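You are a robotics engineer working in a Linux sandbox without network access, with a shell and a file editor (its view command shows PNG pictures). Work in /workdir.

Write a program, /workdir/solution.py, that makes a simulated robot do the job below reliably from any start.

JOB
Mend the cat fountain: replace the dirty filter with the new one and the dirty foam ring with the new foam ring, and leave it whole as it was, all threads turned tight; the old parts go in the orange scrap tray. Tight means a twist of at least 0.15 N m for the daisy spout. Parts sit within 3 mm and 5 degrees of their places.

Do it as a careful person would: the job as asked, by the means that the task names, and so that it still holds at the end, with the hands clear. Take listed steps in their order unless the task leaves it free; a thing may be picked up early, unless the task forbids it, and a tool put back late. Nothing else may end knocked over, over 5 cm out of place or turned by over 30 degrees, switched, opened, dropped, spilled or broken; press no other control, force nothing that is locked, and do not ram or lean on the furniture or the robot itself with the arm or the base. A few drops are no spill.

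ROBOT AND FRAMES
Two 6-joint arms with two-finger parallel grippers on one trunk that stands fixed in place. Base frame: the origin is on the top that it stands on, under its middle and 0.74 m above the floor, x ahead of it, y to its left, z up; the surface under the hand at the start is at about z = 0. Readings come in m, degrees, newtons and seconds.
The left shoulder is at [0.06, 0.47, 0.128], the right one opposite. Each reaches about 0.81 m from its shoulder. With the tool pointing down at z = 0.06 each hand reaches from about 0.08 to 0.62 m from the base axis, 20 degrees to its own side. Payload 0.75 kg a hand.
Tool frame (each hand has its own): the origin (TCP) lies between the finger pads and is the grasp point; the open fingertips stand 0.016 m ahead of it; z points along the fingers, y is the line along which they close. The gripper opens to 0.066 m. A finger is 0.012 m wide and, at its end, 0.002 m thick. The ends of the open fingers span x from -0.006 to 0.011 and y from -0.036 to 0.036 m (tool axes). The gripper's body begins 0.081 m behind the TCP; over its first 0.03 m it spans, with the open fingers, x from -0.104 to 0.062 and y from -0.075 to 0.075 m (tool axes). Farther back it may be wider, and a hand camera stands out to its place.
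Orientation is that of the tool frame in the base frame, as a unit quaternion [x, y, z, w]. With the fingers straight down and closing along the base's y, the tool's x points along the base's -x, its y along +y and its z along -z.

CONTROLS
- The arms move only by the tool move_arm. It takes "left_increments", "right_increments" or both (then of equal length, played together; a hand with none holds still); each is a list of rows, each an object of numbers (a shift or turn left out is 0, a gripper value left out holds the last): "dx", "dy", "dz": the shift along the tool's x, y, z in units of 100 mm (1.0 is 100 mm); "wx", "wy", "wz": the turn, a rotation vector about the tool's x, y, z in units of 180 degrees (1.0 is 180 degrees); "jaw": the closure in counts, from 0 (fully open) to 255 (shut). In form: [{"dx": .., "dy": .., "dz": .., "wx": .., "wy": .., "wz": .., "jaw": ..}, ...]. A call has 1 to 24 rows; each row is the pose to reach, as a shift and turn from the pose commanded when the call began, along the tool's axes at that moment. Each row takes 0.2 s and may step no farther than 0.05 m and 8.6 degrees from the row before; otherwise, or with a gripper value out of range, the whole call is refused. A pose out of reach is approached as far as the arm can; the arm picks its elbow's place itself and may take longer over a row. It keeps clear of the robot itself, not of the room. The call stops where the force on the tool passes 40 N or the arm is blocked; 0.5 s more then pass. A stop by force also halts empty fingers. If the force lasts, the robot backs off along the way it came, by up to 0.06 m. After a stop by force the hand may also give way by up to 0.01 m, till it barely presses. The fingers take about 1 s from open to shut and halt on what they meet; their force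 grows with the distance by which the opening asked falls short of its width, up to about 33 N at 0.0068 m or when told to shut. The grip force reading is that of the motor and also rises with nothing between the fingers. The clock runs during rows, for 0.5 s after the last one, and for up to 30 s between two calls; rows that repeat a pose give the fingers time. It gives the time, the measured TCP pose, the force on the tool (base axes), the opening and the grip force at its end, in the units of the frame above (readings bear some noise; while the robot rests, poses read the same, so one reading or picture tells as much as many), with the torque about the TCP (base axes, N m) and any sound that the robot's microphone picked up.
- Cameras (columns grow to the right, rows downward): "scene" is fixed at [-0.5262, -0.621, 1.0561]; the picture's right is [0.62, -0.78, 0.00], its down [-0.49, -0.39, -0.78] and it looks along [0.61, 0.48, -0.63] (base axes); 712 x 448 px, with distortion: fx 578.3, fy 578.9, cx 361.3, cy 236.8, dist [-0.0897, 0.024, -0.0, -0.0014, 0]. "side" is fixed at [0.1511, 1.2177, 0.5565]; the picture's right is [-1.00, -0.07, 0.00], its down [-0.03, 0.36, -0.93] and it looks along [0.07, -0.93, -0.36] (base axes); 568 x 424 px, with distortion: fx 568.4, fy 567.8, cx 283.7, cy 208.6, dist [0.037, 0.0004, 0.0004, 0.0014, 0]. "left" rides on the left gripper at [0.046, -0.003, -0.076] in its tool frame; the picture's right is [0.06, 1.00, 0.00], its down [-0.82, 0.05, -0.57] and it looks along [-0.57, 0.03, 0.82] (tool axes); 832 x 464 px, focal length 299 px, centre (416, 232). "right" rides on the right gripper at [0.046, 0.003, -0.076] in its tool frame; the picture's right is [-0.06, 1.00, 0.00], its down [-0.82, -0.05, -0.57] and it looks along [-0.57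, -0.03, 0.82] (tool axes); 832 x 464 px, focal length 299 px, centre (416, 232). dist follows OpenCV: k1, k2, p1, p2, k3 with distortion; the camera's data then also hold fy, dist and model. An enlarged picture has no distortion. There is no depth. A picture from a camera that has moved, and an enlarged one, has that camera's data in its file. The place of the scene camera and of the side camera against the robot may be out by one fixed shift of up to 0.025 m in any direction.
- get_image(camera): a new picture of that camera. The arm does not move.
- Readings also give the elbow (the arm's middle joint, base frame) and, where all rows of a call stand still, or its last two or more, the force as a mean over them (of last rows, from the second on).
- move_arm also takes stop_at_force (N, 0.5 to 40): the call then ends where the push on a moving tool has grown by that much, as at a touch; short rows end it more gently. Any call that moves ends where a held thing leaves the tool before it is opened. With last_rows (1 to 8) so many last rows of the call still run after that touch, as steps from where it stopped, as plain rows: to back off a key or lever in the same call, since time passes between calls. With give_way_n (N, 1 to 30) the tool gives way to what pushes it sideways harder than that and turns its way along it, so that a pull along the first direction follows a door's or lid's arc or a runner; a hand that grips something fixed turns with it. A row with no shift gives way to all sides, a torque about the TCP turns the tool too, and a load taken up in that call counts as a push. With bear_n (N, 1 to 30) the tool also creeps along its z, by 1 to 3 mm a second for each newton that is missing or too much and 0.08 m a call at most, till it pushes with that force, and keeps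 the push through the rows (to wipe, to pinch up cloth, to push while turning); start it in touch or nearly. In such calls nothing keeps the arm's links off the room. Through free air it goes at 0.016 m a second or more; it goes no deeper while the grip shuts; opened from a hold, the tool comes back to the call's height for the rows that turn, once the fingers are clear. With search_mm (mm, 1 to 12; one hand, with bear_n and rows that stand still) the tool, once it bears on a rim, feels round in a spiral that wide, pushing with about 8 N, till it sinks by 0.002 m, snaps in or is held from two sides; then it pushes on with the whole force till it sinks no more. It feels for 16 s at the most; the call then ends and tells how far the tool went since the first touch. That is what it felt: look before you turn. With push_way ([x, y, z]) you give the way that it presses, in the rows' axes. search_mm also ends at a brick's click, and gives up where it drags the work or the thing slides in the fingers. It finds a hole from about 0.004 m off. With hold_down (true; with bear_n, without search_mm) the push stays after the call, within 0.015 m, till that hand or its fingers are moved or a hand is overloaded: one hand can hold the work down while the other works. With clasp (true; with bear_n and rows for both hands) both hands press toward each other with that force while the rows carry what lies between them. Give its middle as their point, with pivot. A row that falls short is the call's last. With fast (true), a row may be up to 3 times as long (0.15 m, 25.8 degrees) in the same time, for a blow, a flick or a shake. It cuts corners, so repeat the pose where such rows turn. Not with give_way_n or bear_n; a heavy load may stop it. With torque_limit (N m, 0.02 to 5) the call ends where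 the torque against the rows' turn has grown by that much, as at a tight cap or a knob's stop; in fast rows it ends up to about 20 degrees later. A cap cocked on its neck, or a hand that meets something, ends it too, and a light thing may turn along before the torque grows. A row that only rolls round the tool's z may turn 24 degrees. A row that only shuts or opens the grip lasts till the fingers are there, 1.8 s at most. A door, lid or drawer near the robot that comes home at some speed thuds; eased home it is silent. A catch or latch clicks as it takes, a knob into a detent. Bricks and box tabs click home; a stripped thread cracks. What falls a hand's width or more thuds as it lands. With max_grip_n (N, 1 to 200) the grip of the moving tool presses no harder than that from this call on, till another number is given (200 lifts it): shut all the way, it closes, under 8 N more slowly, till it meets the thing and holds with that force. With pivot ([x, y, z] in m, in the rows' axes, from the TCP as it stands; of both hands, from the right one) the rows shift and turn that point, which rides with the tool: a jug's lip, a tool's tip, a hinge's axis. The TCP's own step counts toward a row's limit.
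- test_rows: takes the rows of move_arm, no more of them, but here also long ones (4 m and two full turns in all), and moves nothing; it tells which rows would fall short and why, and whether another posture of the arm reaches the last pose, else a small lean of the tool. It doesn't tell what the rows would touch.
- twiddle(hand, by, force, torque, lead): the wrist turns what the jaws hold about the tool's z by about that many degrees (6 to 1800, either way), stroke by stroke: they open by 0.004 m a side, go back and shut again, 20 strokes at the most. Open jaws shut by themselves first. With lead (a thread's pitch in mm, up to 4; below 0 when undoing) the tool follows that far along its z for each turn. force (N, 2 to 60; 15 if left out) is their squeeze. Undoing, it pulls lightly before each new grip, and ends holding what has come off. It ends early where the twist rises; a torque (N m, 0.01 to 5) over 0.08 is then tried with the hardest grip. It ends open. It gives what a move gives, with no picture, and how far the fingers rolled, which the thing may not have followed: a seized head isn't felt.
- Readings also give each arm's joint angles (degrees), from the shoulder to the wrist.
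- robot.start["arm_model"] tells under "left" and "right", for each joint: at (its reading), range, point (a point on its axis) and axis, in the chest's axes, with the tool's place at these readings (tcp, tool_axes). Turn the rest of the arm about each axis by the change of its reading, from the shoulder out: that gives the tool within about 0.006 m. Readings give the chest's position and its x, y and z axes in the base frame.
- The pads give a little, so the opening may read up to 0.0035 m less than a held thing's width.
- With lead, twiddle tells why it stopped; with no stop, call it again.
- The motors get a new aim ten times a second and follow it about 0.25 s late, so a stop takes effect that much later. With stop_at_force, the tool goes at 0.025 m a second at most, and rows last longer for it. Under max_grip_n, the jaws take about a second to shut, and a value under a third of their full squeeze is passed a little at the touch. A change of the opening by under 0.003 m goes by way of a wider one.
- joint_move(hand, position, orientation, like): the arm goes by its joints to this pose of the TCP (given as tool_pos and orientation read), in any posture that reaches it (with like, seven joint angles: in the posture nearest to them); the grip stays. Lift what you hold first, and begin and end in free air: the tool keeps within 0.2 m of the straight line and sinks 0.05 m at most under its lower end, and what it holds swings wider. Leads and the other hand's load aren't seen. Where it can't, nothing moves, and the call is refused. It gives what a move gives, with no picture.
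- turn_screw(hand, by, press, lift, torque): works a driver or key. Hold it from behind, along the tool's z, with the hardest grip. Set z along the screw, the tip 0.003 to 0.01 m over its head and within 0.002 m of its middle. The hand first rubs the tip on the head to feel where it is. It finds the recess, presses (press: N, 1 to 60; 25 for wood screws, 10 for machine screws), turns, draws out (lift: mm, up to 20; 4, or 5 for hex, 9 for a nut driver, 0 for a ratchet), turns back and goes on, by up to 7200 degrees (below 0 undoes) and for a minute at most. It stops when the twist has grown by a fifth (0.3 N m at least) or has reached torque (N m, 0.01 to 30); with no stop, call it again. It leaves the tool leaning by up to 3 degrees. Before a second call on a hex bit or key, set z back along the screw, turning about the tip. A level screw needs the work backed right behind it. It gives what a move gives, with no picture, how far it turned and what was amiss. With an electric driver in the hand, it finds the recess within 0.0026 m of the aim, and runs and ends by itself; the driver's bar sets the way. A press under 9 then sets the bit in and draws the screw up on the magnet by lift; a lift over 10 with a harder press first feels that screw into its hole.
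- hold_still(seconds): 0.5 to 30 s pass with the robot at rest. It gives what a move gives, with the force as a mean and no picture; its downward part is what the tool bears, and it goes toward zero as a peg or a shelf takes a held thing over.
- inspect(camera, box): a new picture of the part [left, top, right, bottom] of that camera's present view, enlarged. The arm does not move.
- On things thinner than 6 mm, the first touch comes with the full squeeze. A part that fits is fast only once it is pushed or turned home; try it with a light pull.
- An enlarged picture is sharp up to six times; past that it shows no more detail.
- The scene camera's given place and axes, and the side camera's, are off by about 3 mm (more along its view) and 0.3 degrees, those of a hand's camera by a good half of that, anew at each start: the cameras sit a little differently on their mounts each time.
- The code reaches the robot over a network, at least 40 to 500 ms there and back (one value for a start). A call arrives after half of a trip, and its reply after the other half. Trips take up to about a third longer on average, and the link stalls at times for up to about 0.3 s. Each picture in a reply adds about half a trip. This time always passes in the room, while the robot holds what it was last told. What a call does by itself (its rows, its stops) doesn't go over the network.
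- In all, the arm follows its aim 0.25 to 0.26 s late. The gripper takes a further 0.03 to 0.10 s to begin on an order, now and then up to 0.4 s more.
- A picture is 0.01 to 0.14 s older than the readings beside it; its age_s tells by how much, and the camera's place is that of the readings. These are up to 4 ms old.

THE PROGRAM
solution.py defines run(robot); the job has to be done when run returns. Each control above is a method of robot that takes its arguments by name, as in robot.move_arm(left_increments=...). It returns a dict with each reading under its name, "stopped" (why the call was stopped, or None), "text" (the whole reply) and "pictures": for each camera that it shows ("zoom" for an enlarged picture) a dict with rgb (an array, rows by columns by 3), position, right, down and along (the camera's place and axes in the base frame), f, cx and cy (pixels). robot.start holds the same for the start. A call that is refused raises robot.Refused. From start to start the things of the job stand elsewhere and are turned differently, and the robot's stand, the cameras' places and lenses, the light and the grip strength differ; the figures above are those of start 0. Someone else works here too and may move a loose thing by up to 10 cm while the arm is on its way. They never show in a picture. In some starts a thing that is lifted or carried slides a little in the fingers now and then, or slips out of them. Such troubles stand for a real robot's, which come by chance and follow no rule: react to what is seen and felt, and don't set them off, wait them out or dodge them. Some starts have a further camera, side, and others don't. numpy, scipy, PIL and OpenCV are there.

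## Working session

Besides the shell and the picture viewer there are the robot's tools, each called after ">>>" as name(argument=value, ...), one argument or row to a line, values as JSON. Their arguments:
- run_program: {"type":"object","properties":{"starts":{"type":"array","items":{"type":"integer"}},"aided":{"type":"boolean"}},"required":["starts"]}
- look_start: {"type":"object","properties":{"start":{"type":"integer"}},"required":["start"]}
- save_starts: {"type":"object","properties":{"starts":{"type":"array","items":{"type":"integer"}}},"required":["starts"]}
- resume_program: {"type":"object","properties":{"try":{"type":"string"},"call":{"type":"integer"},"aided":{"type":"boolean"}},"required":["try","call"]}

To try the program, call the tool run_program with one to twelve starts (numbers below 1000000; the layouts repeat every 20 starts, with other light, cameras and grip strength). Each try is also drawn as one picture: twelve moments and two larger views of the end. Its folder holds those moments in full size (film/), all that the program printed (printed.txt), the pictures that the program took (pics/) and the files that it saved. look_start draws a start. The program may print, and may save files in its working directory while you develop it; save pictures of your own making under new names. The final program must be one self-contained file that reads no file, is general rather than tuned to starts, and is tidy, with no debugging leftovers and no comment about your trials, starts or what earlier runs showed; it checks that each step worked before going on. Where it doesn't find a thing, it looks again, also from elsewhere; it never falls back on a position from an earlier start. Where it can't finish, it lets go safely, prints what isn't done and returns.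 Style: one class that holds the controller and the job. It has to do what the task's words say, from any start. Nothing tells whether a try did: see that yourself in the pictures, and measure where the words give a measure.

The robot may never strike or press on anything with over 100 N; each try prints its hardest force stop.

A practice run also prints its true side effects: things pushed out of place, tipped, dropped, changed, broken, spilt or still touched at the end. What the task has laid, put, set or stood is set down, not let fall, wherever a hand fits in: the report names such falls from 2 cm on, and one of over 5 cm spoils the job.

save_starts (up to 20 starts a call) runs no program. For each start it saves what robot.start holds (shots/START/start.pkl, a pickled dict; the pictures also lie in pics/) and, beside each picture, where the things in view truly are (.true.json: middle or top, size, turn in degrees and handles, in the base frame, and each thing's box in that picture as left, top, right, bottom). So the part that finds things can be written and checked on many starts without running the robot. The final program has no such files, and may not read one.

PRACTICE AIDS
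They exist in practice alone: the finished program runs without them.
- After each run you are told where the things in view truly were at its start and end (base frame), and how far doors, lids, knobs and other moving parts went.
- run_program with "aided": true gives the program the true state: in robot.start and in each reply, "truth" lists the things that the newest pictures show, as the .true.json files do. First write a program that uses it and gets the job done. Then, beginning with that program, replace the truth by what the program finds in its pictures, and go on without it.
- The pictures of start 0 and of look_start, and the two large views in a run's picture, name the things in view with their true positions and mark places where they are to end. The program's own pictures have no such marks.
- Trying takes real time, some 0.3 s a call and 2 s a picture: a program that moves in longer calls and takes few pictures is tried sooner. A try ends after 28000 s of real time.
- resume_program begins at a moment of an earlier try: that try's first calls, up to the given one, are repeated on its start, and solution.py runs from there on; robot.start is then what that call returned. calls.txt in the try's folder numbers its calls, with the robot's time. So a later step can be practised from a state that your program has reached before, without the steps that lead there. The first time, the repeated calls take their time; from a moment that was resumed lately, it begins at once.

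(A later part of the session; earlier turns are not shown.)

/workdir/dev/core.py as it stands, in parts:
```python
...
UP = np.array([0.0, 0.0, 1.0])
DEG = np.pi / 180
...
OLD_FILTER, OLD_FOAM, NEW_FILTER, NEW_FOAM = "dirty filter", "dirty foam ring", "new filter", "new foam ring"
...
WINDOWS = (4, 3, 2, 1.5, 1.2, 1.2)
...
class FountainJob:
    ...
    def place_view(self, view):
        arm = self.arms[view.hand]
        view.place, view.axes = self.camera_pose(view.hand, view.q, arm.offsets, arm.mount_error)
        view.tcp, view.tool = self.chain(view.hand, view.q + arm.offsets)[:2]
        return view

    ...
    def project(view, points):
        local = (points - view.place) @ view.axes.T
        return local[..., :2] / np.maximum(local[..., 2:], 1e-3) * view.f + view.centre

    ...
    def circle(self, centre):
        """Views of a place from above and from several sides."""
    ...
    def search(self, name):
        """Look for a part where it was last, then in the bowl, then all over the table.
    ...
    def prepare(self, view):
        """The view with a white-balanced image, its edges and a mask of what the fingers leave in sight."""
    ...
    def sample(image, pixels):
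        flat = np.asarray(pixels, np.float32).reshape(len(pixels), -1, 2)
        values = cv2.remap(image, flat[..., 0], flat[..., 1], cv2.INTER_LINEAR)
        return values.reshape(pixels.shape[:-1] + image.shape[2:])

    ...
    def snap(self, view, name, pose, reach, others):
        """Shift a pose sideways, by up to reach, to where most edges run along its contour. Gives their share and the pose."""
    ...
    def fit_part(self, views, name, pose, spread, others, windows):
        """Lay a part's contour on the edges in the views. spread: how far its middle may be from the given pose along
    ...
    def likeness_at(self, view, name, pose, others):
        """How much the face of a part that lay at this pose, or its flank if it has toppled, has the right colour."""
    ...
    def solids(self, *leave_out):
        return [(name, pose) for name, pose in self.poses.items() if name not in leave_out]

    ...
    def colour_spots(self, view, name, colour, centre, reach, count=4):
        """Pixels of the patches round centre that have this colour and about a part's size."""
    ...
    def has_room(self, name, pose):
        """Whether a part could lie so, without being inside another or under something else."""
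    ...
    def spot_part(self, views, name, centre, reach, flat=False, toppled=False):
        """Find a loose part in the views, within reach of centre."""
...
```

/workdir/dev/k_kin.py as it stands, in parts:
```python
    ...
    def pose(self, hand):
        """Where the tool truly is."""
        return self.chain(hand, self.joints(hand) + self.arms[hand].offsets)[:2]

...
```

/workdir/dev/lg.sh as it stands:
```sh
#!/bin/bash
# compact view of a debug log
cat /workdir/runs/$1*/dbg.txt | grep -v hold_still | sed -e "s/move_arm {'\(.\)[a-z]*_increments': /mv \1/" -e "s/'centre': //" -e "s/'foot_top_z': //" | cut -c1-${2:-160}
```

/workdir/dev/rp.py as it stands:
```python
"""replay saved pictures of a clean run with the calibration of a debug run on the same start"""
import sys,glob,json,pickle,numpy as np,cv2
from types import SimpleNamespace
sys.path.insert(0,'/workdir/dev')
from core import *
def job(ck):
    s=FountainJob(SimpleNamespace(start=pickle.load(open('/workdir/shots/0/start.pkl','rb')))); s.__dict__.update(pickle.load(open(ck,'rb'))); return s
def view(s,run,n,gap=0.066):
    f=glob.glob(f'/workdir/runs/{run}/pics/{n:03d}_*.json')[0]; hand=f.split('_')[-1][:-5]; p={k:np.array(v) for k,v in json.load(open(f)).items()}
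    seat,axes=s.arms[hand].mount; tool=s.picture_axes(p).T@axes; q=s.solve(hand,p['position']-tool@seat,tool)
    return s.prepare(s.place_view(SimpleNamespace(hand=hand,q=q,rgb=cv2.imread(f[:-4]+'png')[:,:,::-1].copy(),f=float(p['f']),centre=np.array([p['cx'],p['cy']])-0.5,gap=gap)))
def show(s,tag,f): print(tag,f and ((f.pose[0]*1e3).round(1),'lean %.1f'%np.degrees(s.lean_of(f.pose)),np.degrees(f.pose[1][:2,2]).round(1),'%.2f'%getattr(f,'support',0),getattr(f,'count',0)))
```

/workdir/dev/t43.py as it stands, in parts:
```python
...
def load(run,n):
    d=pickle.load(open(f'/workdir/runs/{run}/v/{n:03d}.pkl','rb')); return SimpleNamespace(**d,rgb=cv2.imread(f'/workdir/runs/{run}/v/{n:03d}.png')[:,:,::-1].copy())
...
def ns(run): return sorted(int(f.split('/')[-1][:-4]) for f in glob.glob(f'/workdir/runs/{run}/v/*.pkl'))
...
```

>>> run_program(
  starts=[523,514,518,506,508,522,513,510],
  aided=true,
)

```text
start 523: the program ran to its end; ended at 2081 s after 1188 calls; force stops 0; side effects: none; picture: runs/056_start523/film.png
truly, at the start (base frame, m): cat fountain middle [0.238, 0.094, 0.047], turned -87.0 degrees; new foam ring middle [0.075, 0.19, 0.009], turned -86.0 degrees; new filter middle [0.068, 0.29, 0.007], turned -86.0 degrees; drinking dish middle [0.238, 0.094, 0.084], turned -87.0 degrees; daisy spout middle [0.238, 0.094, 0.111], turned -87.0 degrees; orange scrap tray top [0.21, -0.26, 0.004], turned -90.0 degrees; leaflet middle [0.54, 0.017, 0.133], turned -102.0 degrees; orange scrap tray middle [0.21, -0.26, 0.013], turned -90.0 degrees
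truly, at the end (base frame, m): cat fountain middle [0.227, 0.095, 0.047], turned -85.0 degrees; new foam ring middle [0.226, 0.094, 0.039], turned -117.0 degrees; new filter middle [0.226, 0.095, 0.055], turned -117.0 degrees; drinking dish middle [0.227, 0.095, 0.084], turned -85.0 degrees; daisy spout middle [0.227, 0.095, 0.111], turned 129.0 degrees; dirty filter middle [0.212, -0.228, 0.011], turned -113.0 degrees; dirty foam ring middle [0.215, -0.294, 0.013], turned -78.0 degrees; orange scrap tray top [0.21, -0.26, 0.004], turned -90.0 degrees; orange scrap tray middle [0.21, -0.26, 0.013], turned -90.0 degrees; watering can middle [0.59, -0.46, 0.106], turned -90.0 degrees; small scrubbing brush middle [0.579, 0.503, 0.042], turned -75.0 degrees
Trying again: the new filter is nowhere to be seen.
Trying again: the new filter is nowhere to be seen.
Trying again: the new filter is nowhere to be seen.
Trying again: the new filter is nowhere to be seen.
Trying again: the new filter is nowhere to be seen.
Trying again: the new filter is nowhere to be seen.
Trying again: the drinking dish is no longer under the hand.

start 514: the program ran to its end; ended at 1562 s after 998 calls; force stops 1, the hardest at 40 N; side effects: none; picture: runs/056_start514/film.png
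truly, at the start (base frame, m): cat fountain middle [0.416, 0.06, 0.047], turned -107.0 degrees; new foam ring middle [0.287, 0.198, 0.009], turned -91.0 degrees; new filter middle [0.288, 0.298, 0.007], turned -91.0 degrees; drinking dish middle [0.416, 0.06, 0.084], turned -107.0 degrees; daisy spout middle [0.416, 0.06, 0.111], turned -107.0 degrees; orange scrap tray top [0.31, -0.26, 0.004], turned -90.0 degrees; orange scrap tray middle [0.31, -0.26, 0.013], turned -90.0 degrees; leaflet middle [0.653, 0.101, 0.133], turned -90.0 degrees
truly, at the end (base frame, m): cat fountain middle [0.389, 0.074, 0.047], turned -93.0 degrees; new foam ring middle [0.388, 0.074, 0.039], turned -29.0 degrees; new filter middle [0.389, 0.073, 0.055], turned -102.0 degrees; drinking dish middle [0.388, 0.074, 0.084], turned -92.0 degrees; daisy spout middle [0.389, 0.074, 0.111], turned 25.0 degrees; dirty filter middle [0.311, -0.222, 0.011], turned -116.0 degrees; dirty foam ring middle [0.312, -0.287, 0.013], turned -65.0 degrees; orange scrap tray top [0.308, -0.254, 0.004], turned -90.0 degrees; orange scrap tray middle [0.308, -0.254, 0.013], turned -90.0 degrees
Trying again: the left hand met something (stopped in row 1 (left hand): the force on the tool passed its limit at 40 N (the readings are from after the stop); the commanded pose is now the measured one).

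start 518: the program ran to its end; ended at 1429 s after 956 calls; force stops 0; side effects: none; picture: runs/056_start518/film.png
truly, at the start (base frame, m): cat fountain middle [0.181, 0.192, 0.047], turned -132.0 degrees; new foam ring middle [0.269, 0.344, 0.009], turned -82.0 degrees; new filter middle [0.254, 0.443, 0.007], turned -82.0 degrees; drinking dish middle [0.181, 0.192, 0.084], turned -132.0 degrees; daisy spout middle [0.181, 0.192, 0.111], turned -132.0 degrees; orange scrap tray top [0.31, -0.16, 0.004], turned -90.0 degrees; watering can middle [0.69, -0.36, 0.106], turned -90.0 degrees; leaflet middle [0.566, 0.197, 0.133], turned -111.0 degrees; orange scrap tray middle [0.31, -0.16, 0.013], turned -90.0 degrees; small scrubbing brush middle [0.679, 0.603, 0.042], turned -75.0 degrees
truly, at the end (base frame, m): cat fountain middle [0.182, 0.196, 0.047], turned -128.0 degrees; new foam ring middle [0.183, 0.196, 0.039], turned -73.0 degrees; new filter middle [0.182, 0.196, 0.055], turned 168.0 degrees; drinking dish middle [0.182, 0.195, 0.084], turned -128.0 degrees; daisy spout middle [0.182, 0.196, 0.111], turned 84.0 degrees; dirty filter middle [0.317, -0.122, 0.011], turned 80.0 degrees; dirty foam ring middle [0.316, -0.194, 0.013], turned -135.0 degrees; orange scrap tray top [0.311, -0.158, 0.004], turned -90.0 degrees; orange scrap tray middle [0.311, -0.158, 0.013], turned -90.0 degrees; leaflet middle [0.566, 0.197, 0.133], turned -111.0 degrees

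start 506: the program ran to its end; ended at 1467 s after 942 calls; force stops 0; side effects: none; picture: runs/056_start506/film.png
truly, at the start (base frame, m): cat fountain middle [0.195, 0.025, 0.047], turned -37.0 degrees; new foam ring middle [0.125, 0.18, 0.009], turned -112.0 degrees; new filter middle [0.156, 0.236, 0.007], turned -89.0 degrees; drinking dish middle [0.195, 0.025, 0.084], turned -37.0 degrees; daisy spout middle [0.195, 0.025, 0.111], turned -37.0 degrees; orange scrap tray top [0.21, -0.26, 0.004], turned -90.0 degrees; leaflet middle [0.486, -0.015, 0.133], turned -77.0 degrees; orange scrap tray middle [0.21, -0.26, 0.013], turned -90.0 degrees
truly, at the end (base frame, m): cat fountain middle [0.193, 0.026, 0.047], turned -37.0 degrees; new foam ring middle [0.193, 0.026, 0.039], turned -73.0 degrees; new filter middle [0.193, 0.026, 0.055], turned -57.0 degrees; drinking dish middle [0.194, 0.026, 0.084], turned -36.0 degrees; daisy spout middle [0.193, 0.026, 0.111], turned 169.0 degrees; dirty filter middle [0.205, -0.228, 0.011], turned -164.0 degrees; dirty foam ring middle [0.21, -0.295, 0.013], turned -45.0 degrees; orange scrap tray top [0.206, -0.262, 0.004], turned -90.0 degrees; orange scrap tray middle [0.206, -0.262, 0.013], turned -90.0 degrees; watering can middle [0.59, -0.46, 0.106], turned -90.0 degrees; small scrubbing brush middle [0.579, 0.503, 0.042], turned -75.0 degrees

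start 508: the program ran to its end; ended at 1588 s after 1094 calls; force stops 0; side effects: none; picture: runs/056_start508/film.png
truly, at the start (base frame, m): cat fountain middle [0.186, 0.092, 0.047], turned -65.0 degrees; new foam ring middle [0.096, 0.083, 0.018], turned -101.0 degrees; new filter middle [0.092, 0.184, 0.007], turned -88.0 degrees; drinking dish middle [0.186, 0.092, 0.084], turned -65.0 degrees; daisy spout middle [0.186, 0.092, 0.111], turned -65.0 degrees; orange scrap tray top [0.31, -0.116, 0.004], turned -178.0 degrees; orange scrap tray middle [0.31, -0.116, 0.013], turned -178.0 degrees; leaflet middle [0.573, -0.157, 0.133], turned -93.0 degrees; small scrubbing brush middle [0.579, 0.403, 0.042], turned -75.0 degrees
truly, at the end (base frame, m): cat fountain middle [0.182, 0.104, 0.047], turned -60.0 degrees; new foam ring middle [0.182, 0.104, 0.039], turned 165.0 degrees; new filter middle [0.182, 0.105, 0.055], turned -128.0 degrees; drinking dish middle [0.182, 0.104, 0.084], turned -61.0 degrees; daisy spout middle [0.182, 0.104, 0.111], turned 165.0 degrees; dirty filter middle [0.283, -0.117, 0.011], turned 88.0 degrees; dirty foam ring middle [0.351, -0.115, 0.013], turned -131.0 degrees; orange scrap tray top [0.315, -0.117, 0.004], turned -178.0 degrees; watering can middle [0.59, -0.56, 0.106], turned -90.0 degrees; small scrubbing brush middle [0.579, 0.403, 0.042], turned -75.0 degrees; orange scrap tray middle [0.315, -0.117, 0.013], turned -178.0 degrees
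Trying again: the left hand met something (stopped in row 1 (left hand): the held thing left the tool; the commanded pose is now the measured one).

start 522: the program ran to its end; ended at 1393 s after 927 calls; force stops 0; side effects: none; picture: runs/056_start522/film.png
truly, at the start (base frame, m): cat fountain middle [0.257, -0.133, 0.047], turned 51.0 degrees; new foam ring middle [0.139, -0.084, 0.009], turned 96.0 degrees; new filter middle [0.146, -0.185, 0.007], turned 96.0 degrees; drinking dish middle [0.257, -0.133, 0.084], turned 51.0 degrees; daisy spout middle [0.257, -0.133, 0.111], turned 51.0 degrees; orange scrap tray top [0.119, 0.163, 0.004], turned -160.0 degrees
truly, at the end (base frame, m): cat fountain middle [0.253, -0.13, 0.047], turned 63.0 degrees; new foam ring middle [0.253, -0.129, 0.039], turned -173.0 degrees; new filter middle [0.253, -0.129, 0.055], turned 128.0 degrees; filter cage middle [0.253, -0.129, 0.057], turned 63.0 degrees; drinking dish middle [0.253, -0.129, 0.084], turned 64.0 degrees; daisy spout middle [0.253, -0.13, 0.111], turned -96.0 degrees; dirty filter middle [0.152, 0.165, 0.011], turned 113.0 degrees; dirty foam ring middle [0.084, 0.147, 0.013], turned -68.0 degrees; orange scrap tray top [0.119, 0.163, 0.004], turned -160.0 degrees; orange scrap tray middle [0.119, 0.163, 0.013], turned -160.0 degrees
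Trying again: the daisy spout does not go on.

start 513: the program ran to its end; ended at 1141 s after 893 calls; force stops 0; side effects: none; picture: runs/056_start513/film.png
truly, at the start (base frame, m): cat fountain middle [0.084, 0.247, 0.047], turned -83.0 degrees; new foam ring middle [0.282, 0.007, 0.009], turned -7.0 degrees; new filter middle [0.134, 0.297, 0.015], turned -58.0 degrees; drinking dish middle [0.084, 0.247, 0.084], turned -83.0 degrees; daisy spout middle [0.084, 0.247, 0.111], turned -83.0 degrees; orange scrap tray top [0.228, -0.109, 0.004], turned -117.0 degrees; watering can middle [0.54, -0.51, 0.106], turned -90.0 degrees; small scrubbing brush middle [0.529, 0.453, 0.042], turned -75.0 degrees; orange scrap tray middle [0.228, -0.109, 0.013], turned -117.0 degrees
truly, at the end (base frame, m): cat fountain middle [0.084, 0.249, 0.047], turned -83.0 degrees; new foam ring middle [0.083, 0.25, 0.039], turned 54.0 degrees; new filter middle [0.084, 0.25, 0.055], turned 9.0 degrees; drinking dish middle [0.084, 0.249, 0.084], turned -82.0 degrees; daisy spout middle [0.084, 0.249, 0.111], turned 139.0 degrees; dirty filter middle [0.246, -0.084, 0.011], turned -142.0 degrees; dirty foam ring middle [0.215, -0.143, 0.013], turned 146.0 degrees; orange scrap tray top [0.228, -0.11, 0.004], turned -117.0 degrees; watering can middle [0.54, -0.51, 0.106], turned -90.0 degrees; small scrubbing brush middle [0.529, 0.453, 0.042], turned -75.0 degrees
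Trying again: the cage is no longer under the hand.

start 510: the program ran to its end; ended at 1191 s after 867 calls; force stops 0; side effects: none; picture: runs/056_start510/film.png
truly, at the start (base frame, m): cat fountain middle [0.328, -0.033, 0.047], turned -101.0 degrees; new foam ring middle [0.192, 0.166, 0.009], turned -98.0 degrees; new filter middle [0.205, 0.265, 0.007], turned -98.0 degrees; drinking dish middle [0.328, -0.033, 0.084], turned -101.0 degrees; daisy spout middle [0.328, -0.033, 0.111], turned -101.0 degrees; orange scrap tray top [0.26, -0.26, 0.004], turned -90.0 degrees; orange scrap tray middle [0.26, -0.26, 0.013], turned -90.0 degrees; leaflet middle [0.593, 0.085, 0.133], turned -93.0 degrees
truly, at the end (base frame, m): cat fountain middle [0.329, -0.035, 0.047], turned -103.0 degrees; new foam ring middle [0.329, -0.035, 0.039], turned -81.0 degrees; new filter middle [0.328, -0.035, 0.055], turned -112.0 degrees; filter cage middle [0.329, -0.035, 0.057], turned -102.0 degrees; drinking dish middle [0.329, -0.034, 0.084], turned -103.0 degrees; daisy spout middle [0.329, -0.035, 0.111], turned 102.0 degrees; dirty filter middle [0.265, -0.226, 0.011], turned -69.0 degrees; dirty foam ring middle [0.263, -0.295, 0.013], turned -98.0 degrees; orange scrap tray top [0.26, -0.26, 0.004], turned -90.0 degrees; orange scrap tray middle [0.26, -0.26, 0.013], turned -90.0 degrees; watering can middle [0.64, -0.46, 0.106], turned -90.0 degrees; small scrubbing brush middle [0.629, 0.503, 0.042], turned -75.0 degrees
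```

```bash
cd /workdir; dev/lg.sh 056_start514 150 | grep -B32 -A14 -m1 "TROUBLE" | cut -c1-150; python dev/t52.py 056 | grep shift
```

```text
  glide True [-0.4 -0.1  0.8]
#155 t=267 mv l8} p [418.6  58.5 174. ] tilt [-0.1 -0.2] yaw -40 F [6.9, -7.5, 3.8] Mz 0.01 gap 66.1 0.1 
#156 t=269 mv l8} p [419.3  58.6 177.5] tilt [ 0.2 -0.2] yaw -195 F [2.2, -3.0, 3.9] Mz -0.01 gap 66.1 0.0 
#157 t=271 mv l1} p [419.3  58.8 176.8] tilt [ 0.2 -0.1] yaw -215 F [-7.2, 8.1, -1.8] Mz 0.06 gap 66.1 0.1 
#159 look left
  dashes (13, [417.8, 60.9, 64.0], '0.2')
#160 t=275 mv l8} p [419.2  60.8 171.6] tilt [-0.3  0.3] yaw -215 F [15.8, -18.0, 6.6] Mz -0.02 gap 66.1 0.0 
#161 t=277 mv l8} p [417.9  61.3 170.7] tilt [-0.3  0.4] yaw -215 F [5.7, -6.0, -1.3] Mz -0.05 gap 66.1 0.1 
#162 t=280 mv l8} p [415.3  60.9 175. ] tilt [-0.1  0.3] yaw -215 F [19.7, -25.3, 7.9] Mz -0.02 gap 66.1 0.0 
#163 t=282 mv l8} p [419.   61.3 189.7] tilt [ 0.9 -1. ] yaw -215 F [10.4, -13.2, 7.3] Mz -0.03 gap 66.1 0.0 
#164 t=283 mv l2} p [418.8  60.6 179.9] tilt [ 0.7 -0.7] yaw -215 F [21.2, -24.8, 9.7] Mz 0.01 gap 66.1 0.1 
#165 t=284 mv l2} p [418.4  61.1 176.8] tilt [ 0.5 -0.6] yaw -215 F [20.5, -23.7, 8.0] Mz 0.03 gap 66.1 0.1 
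#166 t=286 mv l2} p [418.2  61.2 166.9] tilt [ 0.6 -0.7] yaw -215 F [19.4, -23.7, 7.6] Mz -0.01 gap 66.1 0.0 
#167 t=287 mv l2} p [418.2  60.6 162.5] tilt [ 0.6 -0.7] yaw -215 F [18.6, -21.1, 6.1] Mz -0.01 gap 66.1 0.1 
#168 t=288 mv l2} p [417.2  61.1 153.1] tilt [ 0.1 -0.1] yaw -215 F [7.3, -8.1, 0.1] Mz -0.02 gap 66.1 0.1 
#169 t=289 mv l2} p [418.   60.  149.6] tilt [ 0.5 -0.4] yaw -215 F [14.8, -18.5, 6.3] Mz -0.01 gap 66.1 0.1 
#170 t=290 mv l1} p [417.8  59.8 140. ] tilt [-0.2 -0.3] yaw -215 F [3.2, -4.7, 6.3] Mz 0.06 gap 66.1 0.0 
  glide True [ 0.1 -1.1 -1.5]
#172 look left
  dashes (5, [417.8, 61.4, 63.7], '1.0')
#173 t=294 mv l8} p [417.1  61.6 136.8] tilt [-0.5  0.4] yaw -215 F [1.8, -1.8, -1.3] Mz 0.04 gap 66.1 0.1 
#174 t=297 mv l8} p [419.4  62.9 133.6] tilt [-0.2  0.4] yaw -215 F [18.4, -21.8, 5.0] Mz 0.0 gap 66.1 0.1 
#175 t=299 mv l8} p [416.5  61.  144.9] tilt [0.1 0. ] yaw -215 F [6.2, -8.8, 1.5] Mz 0.01 gap 66.1 0.1 
#176 t=301 mv l8} p [418.5  63.7 138.3] tilt [-0.3  0.1] yaw -215 F [9.4, -11.2, 0.4] Mz -0.02 gap 66.1 0.2 
#177 t=303 mv l2, 'max_grip_n': 33} p [415.   62.3 138.9] tilt [-0.6  0.2] yaw -215 F [-6.8, 5.7, -5.0] Mz 0.04 gap 51.6 30.6 
#178 t=304 mv l1} p [414.9  62.4 138.9] tilt [-0.6  0.2] yaw -215 F [-3.9, 5.2, -5.1] Mz 0.02 gap 51.6 30.0 
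#179 t=309 mv l21} p [414.6  60.6 141.1] tilt [-0.7  0.2] yaw -51 F [-7.2, 9.0, -12.9] Mz -0.06 gap 51.6 30.0 
#180 t=314 mv l21} p [413.   59.7 142.3] tilt [-0.8  0.4] yaw -246 F [-10.7, 13.6, -13.8] Mz -0.09 gap 51.5 29.7 
#181 t=316 mv l2, 'max_grip_n': 200} p [415.1  62.2 142.4] tilt [-0.5  0.8] yaw -245 F [-9.3, 11.4, -13.2] Mz -0.03 gap 65.9 0.1 
#182 t=317 mv l1} p [415.   62.4 142.4] tilt [-0.5  0.9] yaw -245 F [-12.7, 15.8, -16.5] Mz -0.06 gap 66.0 0.1 
#183 t=318 mv l4} p [415.4  64.3 152.3] tilt [-0.9  1.7] yaw -245 F [-20.9, 27.1, -21.3] Mz 0.0 gap 65.9 0.1 
#184 t=319 mv l3} p [414.   62.7 150.8] tilt [-0.9  1.9] yaw -246 F [-6.4, 6.3, -7.2] Mz -0.03 gap 66.0 0.1 {'stopped': 'stopped in row 1 (left hand):
@ TROUBLE in unscrew #184 Trouble('the left hand met something (stopped in row 1 (left hand): the force on the tool passed its limit at 40 N (the read
@ RETRY
#185 t=321 mv l2, 'max_grip_n': 200} p [413.8  62.7 150.4] tilt [-1.  2.] yaw -246 F [-1.2, -0.7, -3.3] Mz -0.01 gap 66.0 0.1 {'stops so far': '1, the
#186 t=322 mv l2} p [414.   63.4 176.1] tilt [-0.7  2.1] yaw -246 F [-21.3, 25.0, -22.2] Mz 0.06 gap 66.0 0.1 {'stops so far': '1, the hardest at 40 N
> search bowl t=322
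#187 t=328 mv l24} p [389.   93.4 191.4] tilt [-5.2  3.5] yaw -27 F [9.2, -11.6, 3.5] Mz 0.0 gap 66.0 0.0 {'stops so far': '1, the hardest at 40 N'}
#188 t=330 mv l5} p [382.6  99.6 189.4] tilt [-5.7  6.6] yaw -49 F [19.2, -23.3, 8.8] Mz 0.06 gap 66.0 0.1 {'stops so far': '1, the hardest at 40 N'}
#190 look left
  dashes (16, [401.0, 57.5, 63.9], '0.0')
  ~ see True bowl [401.   57.6   0. ] lean 0.0 err [ 4.  -1.4  0. ] true tilt 0 yaw -95.0
> pick left daisy spout t=331
> approach left daisy spout t=331
#191 t=333 mv l2, 'max_grip_n': 200} p [382.4  99.9 189.7] tilt [-5.7  6.6] yaw -49 F [14.8, -19.4, 6.5] Mz 0.02 gap 66.0 0.0 {'stops so far': '1, the
  easiest left daisy spout [401.  58. 136.] yaw -50 z [ 0.  0. -1.] crowd 0.00
#192 t=334 mv l2} p [399.1  56.9 181.9] tilt [ 0.3 -0.1] yaw -51 F [-15.2, 20.4, -7.9] Mz 0.03 gap 66.0 0.1 {'stops so far': '1, the hardest at 40 N'}Traceback (most recent call last):
  File "/workdir/dev/t52.py", line 17, in <module>
    rows.append((f.split('/')[3],mode,ps[0][0],np.linalg.norm((b-last)[:2]),np.linalg.norm((held-b)[:2]),[round(float(np.linalg.norm((p-b)[:2])),1) for _,p in ps]))
                                                                                            ~~~~^~
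ValueError: operands could not be broadcast together with shapes (0,) (3,) 
```

```bash
cd /workdir; dev/lg.sh 056_start523 130 | grep -E "^@|new filter|^> search" | awk 'NR<=70' | cut -c1-130; grep "   fit " runs/056_start523/dbg.txt | tail -12
```

```text
@ STEP 0 look over the table #0 t=0 cpu=1 18:20
  fit new filter 1 2 None
  fit new filter 1 2 None
  fit new filter 1 2 None
  fit new filter 1 2 None
  fit new filter 1 2 None
  fit new filter 1 2 None
  fit new filter 1 0 None
  fit new filter 1 0 None
  fit new filter 1 2 None
  fit new filter 1 2 None
  fit new filter 1 0 None
  fit new filter 1 2 None
  fit new filter 1 2 None
  fit new filter 1 2 None
  fit new filter 1 2 None
  fit new filter 1 2 None
  fit new filter 1 2 None
  fit new filter 1 2 None
  fit new filter 1 2 None
  fit new filter 1 2 None
  fit new filter 1 2 None
  fit new filter 1 2 None
  fit new filter 1 2 None
  fit new filter 1 2 None
  fit new filter 1 2 None
  fit new filter 1 2 None
  fit new filter 1 2 None
  fit new filter 1 2 None
  fit new filter 1 2 None
  fit new filter 1 2 None
  fit new filter 1 2 None
  fit new filter 1 2 None
  fit new filter 1 2 None
  fit new filter 1 2 None
  fit new filter 1 2 None
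  fit new filter 1 2 None
  fit new filter 1 2 None
  fit new filter 1 0 None
  fit new filter 1 2 ('sup 0.52 n 30 like 0.99', [425.9, -151.3, 3.8], '0.1')
  fit new filter 1 2 None
  fit new filter 1 2 None
  fit new filter 1 2 None
  fit new filter 1 0 None
  fit new filter 1 2 None
  fit new filter 1 2 None
  fit new filter 1 2 None
  fit new filter 1 2 None
  fit new filter 1 2 None
  fit new filter 1 2 None
  fit new filter 1 2 None
@ STEP 1 take off the daisy spout #78 t=134 cpu=12 18:22
@ STEP 2 take off the drinking dish #222 t=378 cpu=14 18:27
@ STEP 3 take off the cage #264 t=442 cpu=15 18:28
@ STEP 4 find the new parts #309 t=509 cpu=16 18:30
> search new filter t=509
  fit new filter 1 0 None
  fit new filter 1 3 None
  fit new filter 1 2 None
  fit new filter 1 15 ('sup 0.75 n 44 like 0.45', [216.4, 111.5, 20.7], '10.8')
  fit new filter 1 0 None
  fit new filter 1 3 None
  fit new filter 2 0 None
  fit new filter 2 3 None
  fit new filter 2 2 None
  fit new filter 2 0 None
  fit new filter 2 3 None
  fit new filter 1 2 None
  fit new filter 1 2 None
  fit new filter 1 2 None
   fit right 6 15 0.94 [ 0.2475  0.0878 -1.9885]
   fit right 7 18 0.89 [ 0.2474  0.0877 -1.9877]
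   fit right 8 12 0.88 [ 0.2473  0.0877 -1.9862]
   fit left 1 21 0.35 [0.2395 0.1026 2.0236]
   fit left 2 15 0.50 [0.2376 0.0991 1.9675]
   fit left 3 17 0.53 [0.2372 0.0996 1.9752]
   fit left 4 18 0.50 [0.2368 0.0998 1.9755]
   fit left 5 16 0.55 [0.2371 0.0994 1.9736]
   fit left 6 17 0.58 [0.2371 0.0992 1.9733]
   fit left 7 15 0.63 [0.237  0.0994 1.9753]
   fit left 8 20 0.61 [0.2369 0.0994 1.9748]
   fit left 9 12 0.60 [0.2369 0.0993 1.9749]
```

```bash
cd /workdir; dev/lg.sh 056_start523 130 | grep -E "^@|new filter.*sup|^> search|~ see.*new filter|easiest" | cut -c1-130 | head -60; cat dev/t43.py; python - <<'EOF'
import glob,re,numpy as np
for f in sorted(glob.glob('/workdir/runs/0[345]*_start*/dbg.txt')):
    F=[np.linalg.norm(eval(m[1])) for l in open(f) for m in [re.search(r' F (\[.*?\])',l)] if m]
    if F and max(F)>33: print(f.split('/')[3],int(f.split('/')[3][9:])%20,np.sort(F)[-4:].round())
EOF
```

```text
@ STEP 0 look over the table #0 t=0 cpu=1 18:20
  fit new filter 1 2 ('sup 0.52 n 30 like 0.99', [425.9, -151.3, 3.8], '0.1')
@ STEP 1 take off the daisy spout #78 t=134 cpu=12 18:22
  easiest left daisy spout [232.  95. 136.] yaw -65 z [ 0.  0. -1.] crowd 0.00
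  easiest left daisy spout [151. 250.  53.] yaw 65 z [ 0.  0. -1.] crowd 0.00
@ STEP 2 take off the drinking dish #222 t=378 cpu=14 18:27
  easiest left drinking dish [223.  97. 102.] yaw -66 z [ 0.  0. -1.] crowd 0.00
  easiest left drinking dish [339. 310.  38.] yaw -66 z [ 0.  0. -1.] crowd 0.00
@ STEP 3 take off the cage #264 t=442 cpu=15 18:28
  easiest left cage [223.  97.  84.] yaw -66 z [ 0.  0. -1.] crowd 0.00
  easiest left cage [299. 481.  50.] yaw -66 z [-0.   -0.01 -1.  ] crowd 0.00
@ STEP 4 find the new parts #309 t=509 cpu=16 18:30
> search new filter t=509
  fit new filter 1 15 ('sup 0.75 n 44 like 0.45', [216.4, 111.5, 20.7], '10.8')
  fit new filter 2 24 ('sup 0.73 n 59 like 0.43', [224.1, 74.9, 32.8], '77.4')
  fit new filter 2 24 ('sup 0.70 n 61 like 0.87', [209.0, 77.3, 33.7], '81.2')
  fit new filter 2 24 ('sup 0.52 n 43 like 0.19', [234.9, 114.1, 35.7], '86.8')
  fit new filter 2 24 ('sup 0.72 n 39 like 0.69', [201.4, 102.4, 33.2], '79.5')
  fit new filter 1 24 ('sup 0.50 n 80 like 0.15', [-11.6, 51.0, 28.9], '86.2')
  fit new filter 1 24 ('sup 0.69 n 35 like 0.99', [371.9, 368.3, 25.3], '77.6')
  fit new filter 1 24 ('sup 0.63 n 54 like 0.98', [356.1, 239.7, 27.0], '86.1')
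  fit new filter 1 24 ('sup 0.66 n 71 like 0.99', [481.9, 129.8, 29.0], '85.2')
  fit new filter 1 24 ('sup 0.81 n 40 like 0.76', [303.2, 490.7, 26.8], '85.8')
  fit new filter 1 24 ('sup 0.60 n 78 like 0.99', [495.4, 226.2, 29.6], '83.0')
  fit new filter 1 24 ('sup 0.68 n 25 like 0.90', [310.5, 485.8, 28.5], '88.4')
  fit new filter 1 24 ('sup 0.53 n 73 like 0.76', [130.5, 503.7, 27.8], '89.0')
  fit new filter 1 24 ('sup 0.65 n 67 like 0.96', [141.0, 411.8, 28.3], '88.8')
  fit new filter 1 24 ('sup 0.64 n 29 like 0.92', [326.0, 484.3, 27.7], '88.8')
  fit new filter 1 24 ('sup 0.57 n 77 like 0.79', [409.1, 717.6, 25.9], '80.5')
  fit new filter 1 24 ('sup 0.62 n 76 like 0.99', [412.5, -156.1, 29.9], '84.4')
  fit new filter 1 24 ('sup 0.52 n 77 like 0.50', [3.1, 45.5, 26.6], '83.3')
  fit new filter 1 24 ('sup 0.53 n 75 like 0.95', [422.9, -165.7, 27.8], '89.6')
  fit new filter 1 24 ('sup 0.52 n 67 like 0.95', [509.6, -150.7, 28.6], '87.6')
  fit new filter 1 24 ('sup 0.51 n 71 like 0.81', [83.3, -383.7, 27.6], '87.6')
  fit new filter 1 24 ('sup 0.53 n 64 like 0.92', [128.2, -496.9, 28.5], '88.4')
  fit new filter 1 24 ('sup 0.50 n 61 like 0.79', [555.5, -474.4, 28.2], '89.4')
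  fit new filter 1 24 ('sup 0.65 n 73 like 0.94', [144.9, -421.5, 28.3], '88.6')
  fit new filter 1 24 ('sup 0.57 n 77 like 0.81', [407.5, -719.5, 25.9], '80.5')
  fit new filter 1 24 ('sup 0.54 n 76 like 0.77', [407.9, -753.0, 25.8], '80.3')
  fit new filter 1 24 ('sup 0.59 n 85 like 0.66', [143.8, -521.5, 30.1], '81.0')
  fit new filter 1 24 ('sup 0.58 n 50 like 0.68', [401.4, 331.6, 23.5], '69.1')
  fit new filter 1 24 ('sup 0.58 n 76 like 0.96', [292.0, 239.9, 28.0], '89.6')
  fit new filter 1 24 ('sup 0.63 n 76 like 1.00', [501.6, 222.5, 29.8], '82.3')
  fit new filter 1 24 ('sup 0.52 n 79 like 0.88', [397.4, 705.2, 24.8], '79.1')
  fit new filter 1 24 ('sup 0.65 n 39 like 0.20', [306.1, 479.3, 28.9], '86.1')
  fit new filter 1 24 ('sup 0.59 n 72 like 0.99', [328.0, 224.1, 31.9], '75.1')
  fit new filter 1 24 ('sup 0.67 n 37 like 0.60', [309.7, 474.8, 28.2], '89.2')
  fit new filter 1 24 ('sup 0.58 n 78 like 0.95', [-13.8, -47.8, 29.0], '85.1')
  fit new filter 1 24 ('sup 0.54 n 77 like 0.52', [13.4, 54.7, 28.5], '86.3')
  fit new filter 1 24 ('sup 0.57 n 77 like 0.61', [29.2, 4.8, 27.4], '88.1')
  fit new filter 1 24 ('sup 0.65 n 66 like 0.97', [416.4, -159.1, 30.6], '78.5')
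  fit new filter 1 24 ('sup 0.54 n 65 like 0.81', [403.4, -733.3, 25.1], '78.4')
  fit new filter 1 24 ('sup 0.54 n 77 like 0.82', [402.8, -715.3, 25.8], '78.7')
  fit new filter 1 24 ('sup 0.69 n 55 like 0.76', [401.0, -717.9, 25.4], '79.2')
  fit new filter 1 24 ('sup 0.55 n 78 like 0.70', [546.8, -547.5, 27.9], '88.6')
  fit new filter 1 24 ('sup 0.66 n 79 like 0.73', [582.9, -576.5, 28.6], '87.8')
@ TROUBLE in search #361 Trouble('the new filter is nowhere to be seen')
@ RETRY
> search bowl t=624
> search new filter t=631
import sys,glob,pickle,numpy as np,cv2
sys.path.insert(0,'/workdir/dev')
from rp import *
np.set_printoptions(precision=3,suppress=True,linewidth=200)
def load(run,n):
    d=pickle.load(open(f'/workdir/runs/{run}/v/{n:03d}.pkl','rb')); return SimpleNamespace(**d,rgb=cv2.imread(f'/workdir/runs/{run}/v/{n:03d}.png')[:,:,::-1].copy())
def cks(run): return sorted(int(f.split('ck')[-1][:-4]) for f in glob.glob(f'/workdir/runs/{run}/ck*.pkl'))
def ns(run): return sorted(int(f.split('/')[-1][:-4]) for f in glob.glob(f'/workdir/runs/{run}/v/*.pkl'))
if __name__=='__main__':
    run='049_start450'; c=cks(run)[0]; s=job(f'/workdir/runs/{run}/ck{c}.pkl'); name=NEW_FILTER
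    print(list(s.poses))
    for i,n in enumerate(k for k in ns(run) if k<=c):
        v=s.prepare(s.place_view(load(run,n))); P=np.array([0.205,0.265,0.0]); px=s.project(v,P+UP*0.014)
        if 0<px[0]<832 and 0<px[1]<464:
            f=s.spot_part([v],name,v.place,0.35,flat=True)
            o=s.solids(name); _,p=s.snap(v,name,(P,np.eye(3)),0.02,o); g=s.fit_part([v],name,p,[0.005,0.005,0.001,DEG],o,WINDOWS)
            print(i,n,v.hand,px.round(),'dist %.2f'%np.linalg.norm((v.place-P)[:2]),'clear',s.sample(v.clear,px[None]),f and (f.pose[0],round(f.support,2)),'| direct',g.pose[0],'%.2f'%g.support,g.count,'like %.2f'%s.likeness_at(v,name,g.pose,o))
    L=[(n,load(run,n).truth.get('leaflet')) for n in ns(run)[::12]]
    for n,t in L: print(n,t and (t['centre'],t['size']))
030_start134 14 [33. 33. 33. 33.]
030_start137 17 [26. 29. 30. 34.]
030_start157 17 [30. 34. 34. 34.]
033_start214 14 [32. 33. 33. 34.]
035_start237 17 [32. 33. 33. 34.]
035_start257 17 [30. 30. 33. 33.]
036_start257 17 [29. 30. 32. 34.]
038_start317 17 [29. 29. 30. 33.]
041_start306 6 [25. 26. 27. 39.]
041_start314 14 [34. 34. 35. 36.]
041_start317 17 [29. 29. 33. 35.]
041_start318 18 [28. 29. 32. 34.]
041_start329 9 [28. 29. 31. 34.]
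042_start14 14 [33. 33. 33. 35.]
045_start412 12 [29. 30. 30. 33.]
045_start414 14 [32. 32. 33. 34.]
045_start417 17 [31. 31. 33. 33.]
046_start452 12 [29. 31. 31. 34.]
046_start477 17 [29. 30. 32. 33.]
049_start446 6 [22. 23. 26. 36.]
049_start447 7 [33. 33. 34. 35.]
049_start454 14 [33. 33. 35. 37.]
049_start469 9 [27. 29. 31. 34.]
050_start487 7 [34. 35. 35. 36.]
050_start497 17 [30. 33. 34. 34.]
056_start514 14 [34. 34. 40. 40.]
```

```bash
cd /workdir; cat > dev/t53.py <<'EOF'
from t43 import *
run='056_start523'; c=309; s=job(f'/workdir/runs/{run}/ck{c}.pkl'); name=NEW_FILTER; P=np.array([0.068,0.29,0.0]); ims=[]
print(s.arms['left'].balance,s.arms['right'].balance)
for i,n in enumerate(k for k in ns(run) if k<=78 or 309<k<=361):
    v=s.prepare(s.place_view(load(run,n)));  px=s.project(v,P+UP*0.014)
    if 0<px[0]<832 and 0<px[1]<464:
        f=s.spot_part([v],name,v.place,0.4,flat=True)
        sp=s.colour_spots(v,name,(0,0),v.place,0.4,count=20); d=np.linalg.norm(sp-px,axis=1) if len(sp) else np.array([999])
        o=s.solids(name); _,p=s.snap(v,name,(P,np.eye(3)),0.02,o); g=s.fit_part([v],name,p,[0.005,0.005,0.001,DEG],o,WINDOWS)
        col=np.median(s.sample(v.image,s.project(v,g.pose[0]+s.parts[name].patch)),0)
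        print(i,n,v.hand,px.round(),'d %.2f'%np.linalg.norm((v.place-P)[:2]),'clear',s.sample(v.clear,px[None]),f and (f.pose[0],round(f.support,2)),'rank',d.argmin(),d.min().round(),'| direct',g.pose[0],'%.2f'%g.support,g.count,'like %.2f'%s.likeness_at(v,name,g.pose,o),col.round(),s.has_room(name,g.pose))
        im=v.rgb[:,:,::-1].copy(); cv2.circle(im,tuple(px.astype(int).tolist()),45,(0,255,0),2); cv2.putText(im,str(n),(10,450),0,1.2,(0,255,255),3); ims.append(cv2.resize(im,None,fx=.5,fy=.5))
while len(ims)%4: ims.append(ims[0]*0)
cv2.imwrite('/workdir/my/f523.png',np.vstack([np.hstack(ims[i:i+4]) for i in range(0,len(ims),4)]))
EOF
cd dev; python t53.py
```

```text
[0.934 1.    1.057] [0.998 1.    1.048]
4 14 right [516. 243.] d 0.54 clear [1.] None rank 4 68.0 | direct [0.061 0.289 0.   ] 0.75 48 like 0.78 [255. 255. 267.] True
5 16 right [774. 221.] d 0.62 clear [0.] None rank 4 160.0 | direct [0.068 0.29  0.   ] 0.00 0 like 0.00 [15. 11.  7.] True
8 24 right [603. 284.] d 0.35 clear [0.] None rank 5 104.0 | direct [0.068 0.29  0.   ] 0.00 0 like 0.00 [24. 21. 20.] True
9 27 right [606. 259.] d 0.55 clear [0.] None rank 1 144.0 | direct [0.068 0.29  0.   ] 0.00 0 like 0.00 [10.  8.  6.] True
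10 31 right [444. 362.] d 0.44 clear [1.] None rank 7 28.0 | direct [ 0.06   0.284 -0.   ] 0.72 91 like 0.88 [237. 237. 244.] True
11 34 right [661. 284.] d 0.31 clear [0.] None rank 12 142.0 | direct [0.068 0.29  0.   ] 0.00 0 like 0.00 [50. 47. 49.] True
12 37 right [525. 273.] d 0.45 clear [1.] None rank 6 90.0 | direct [ 0.065  0.284 -0.   ] 0.54 51 like 0.76 [255. 255. 267.] True
13 40 right [513. 322.] d 0.39 clear [1.] (array([0.06 , 0.286, 0.   ]), np.float64(0.82)) rank 0 9.0 | direct [0.06  0.286 0.   ] 0.82 96 like 0.77 [255. 255. 267.] True
14 43 right [405. 335.] d 0.36 clear [1.] (array([0.059, 0.286, 0.   ]), np.float64(0.81)) rank 1 6.0 | direct [ 0.059  0.286 -0.   ] 0.81 84 like 0.76 [255. 255. 267.] True
15 46 right [507. 376.] d 0.39 clear [1.] (array([0.059, 0.285, 0.   ]), np.float64(0.8)) rank 2 8.0 | direct [ 0.059  0.285 -0.   ] 0.80 94 like 0.81 [255. 255. 265.] True
16 49 right [623. 295.] d 0.33 clear [0.] None rank 3 117.0 | direct [0.068 0.29  0.   ] 0.00 0 like 0.00 [33. 31. 31.] True
19 60 left [ 53. 149.] d 0.25 clear [1.] None rank 4 7.0 | direct [ 0.06   0.292 -0.   ] 0.68 68 like 0.42 [238. 255. 268.] True
27 315 left [127. 143.] d 0.24 clear [1.] None rank 7 11.0 | direct [ 0.06   0.292 -0.   ] 0.75 82 like 0.53 [238. 253. 262.] True
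28 318 left [321.   8.] d 0.07 clear [1.] None rank 4 17.0 | direct [ 0.059  0.292 -0.   ] 0.71 41 like 0.39 [0. 0. 0.] True
29 322 left [640. 261.] d 0.29 clear [0.] None rank 7 126.0 | direct [0.068 0.29  0.   ] 0.00 0 like 0.00 [13. 10.  7.] True
30 326 left [260. 334.] d 0.32 clear [0.] None rank 7 60.0 | direct [0.068 0.29  0.   ] 0.00 0 like 0.00 [23. 19. 14.] True
31 328 left [420.   2.] d 0.07 clear [0.] None rank 6 19.0 | direct [0.06  0.293 0.   ] 0.93 34 like 0.38 [0. 0. 0.] True
32 330 left [323.  52.] d 0.12 clear [1.] None rank 4 7.0 | direct [ 0.06   0.292 -0.   ] 0.67 100 like 0.57 [238. 253. 261.] True
33 332 left [268.  47.] d 0.22 clear [1.] None rank 5 5.0 | direct [ 0.06  0.29 -0.  ] 0.70 98 like 0.58 [238. 252. 260.] True
35 337 right [430. 380.] d 0.51 clear [1.] None rank 2 101.0 | direct [0.06  0.291 0.   ] 0.84 94 like 0.77 [255. 255. 267.] True
36 339 right [707. 380.] d 0.58 clear [0.] None rank 3 257.0 | direct [0.068 0.29  0.   ] 0.00 0 like 0.00 [78. 76. 77.] True
43 355 right [422. 221.] d 0.50 clear [1.] None rank 5 93.0 | direct [0.06  0.293 0.   ] 0.81 95 like 0.87 [253. 254. 262.] True
44 357 right [674. 216.] d 0.58 clear [0.] None rank 3 151.0 | direct [0.068 0.29  0.   ] 0.00 0 like 0.00 [43. 31. 21.] True
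```

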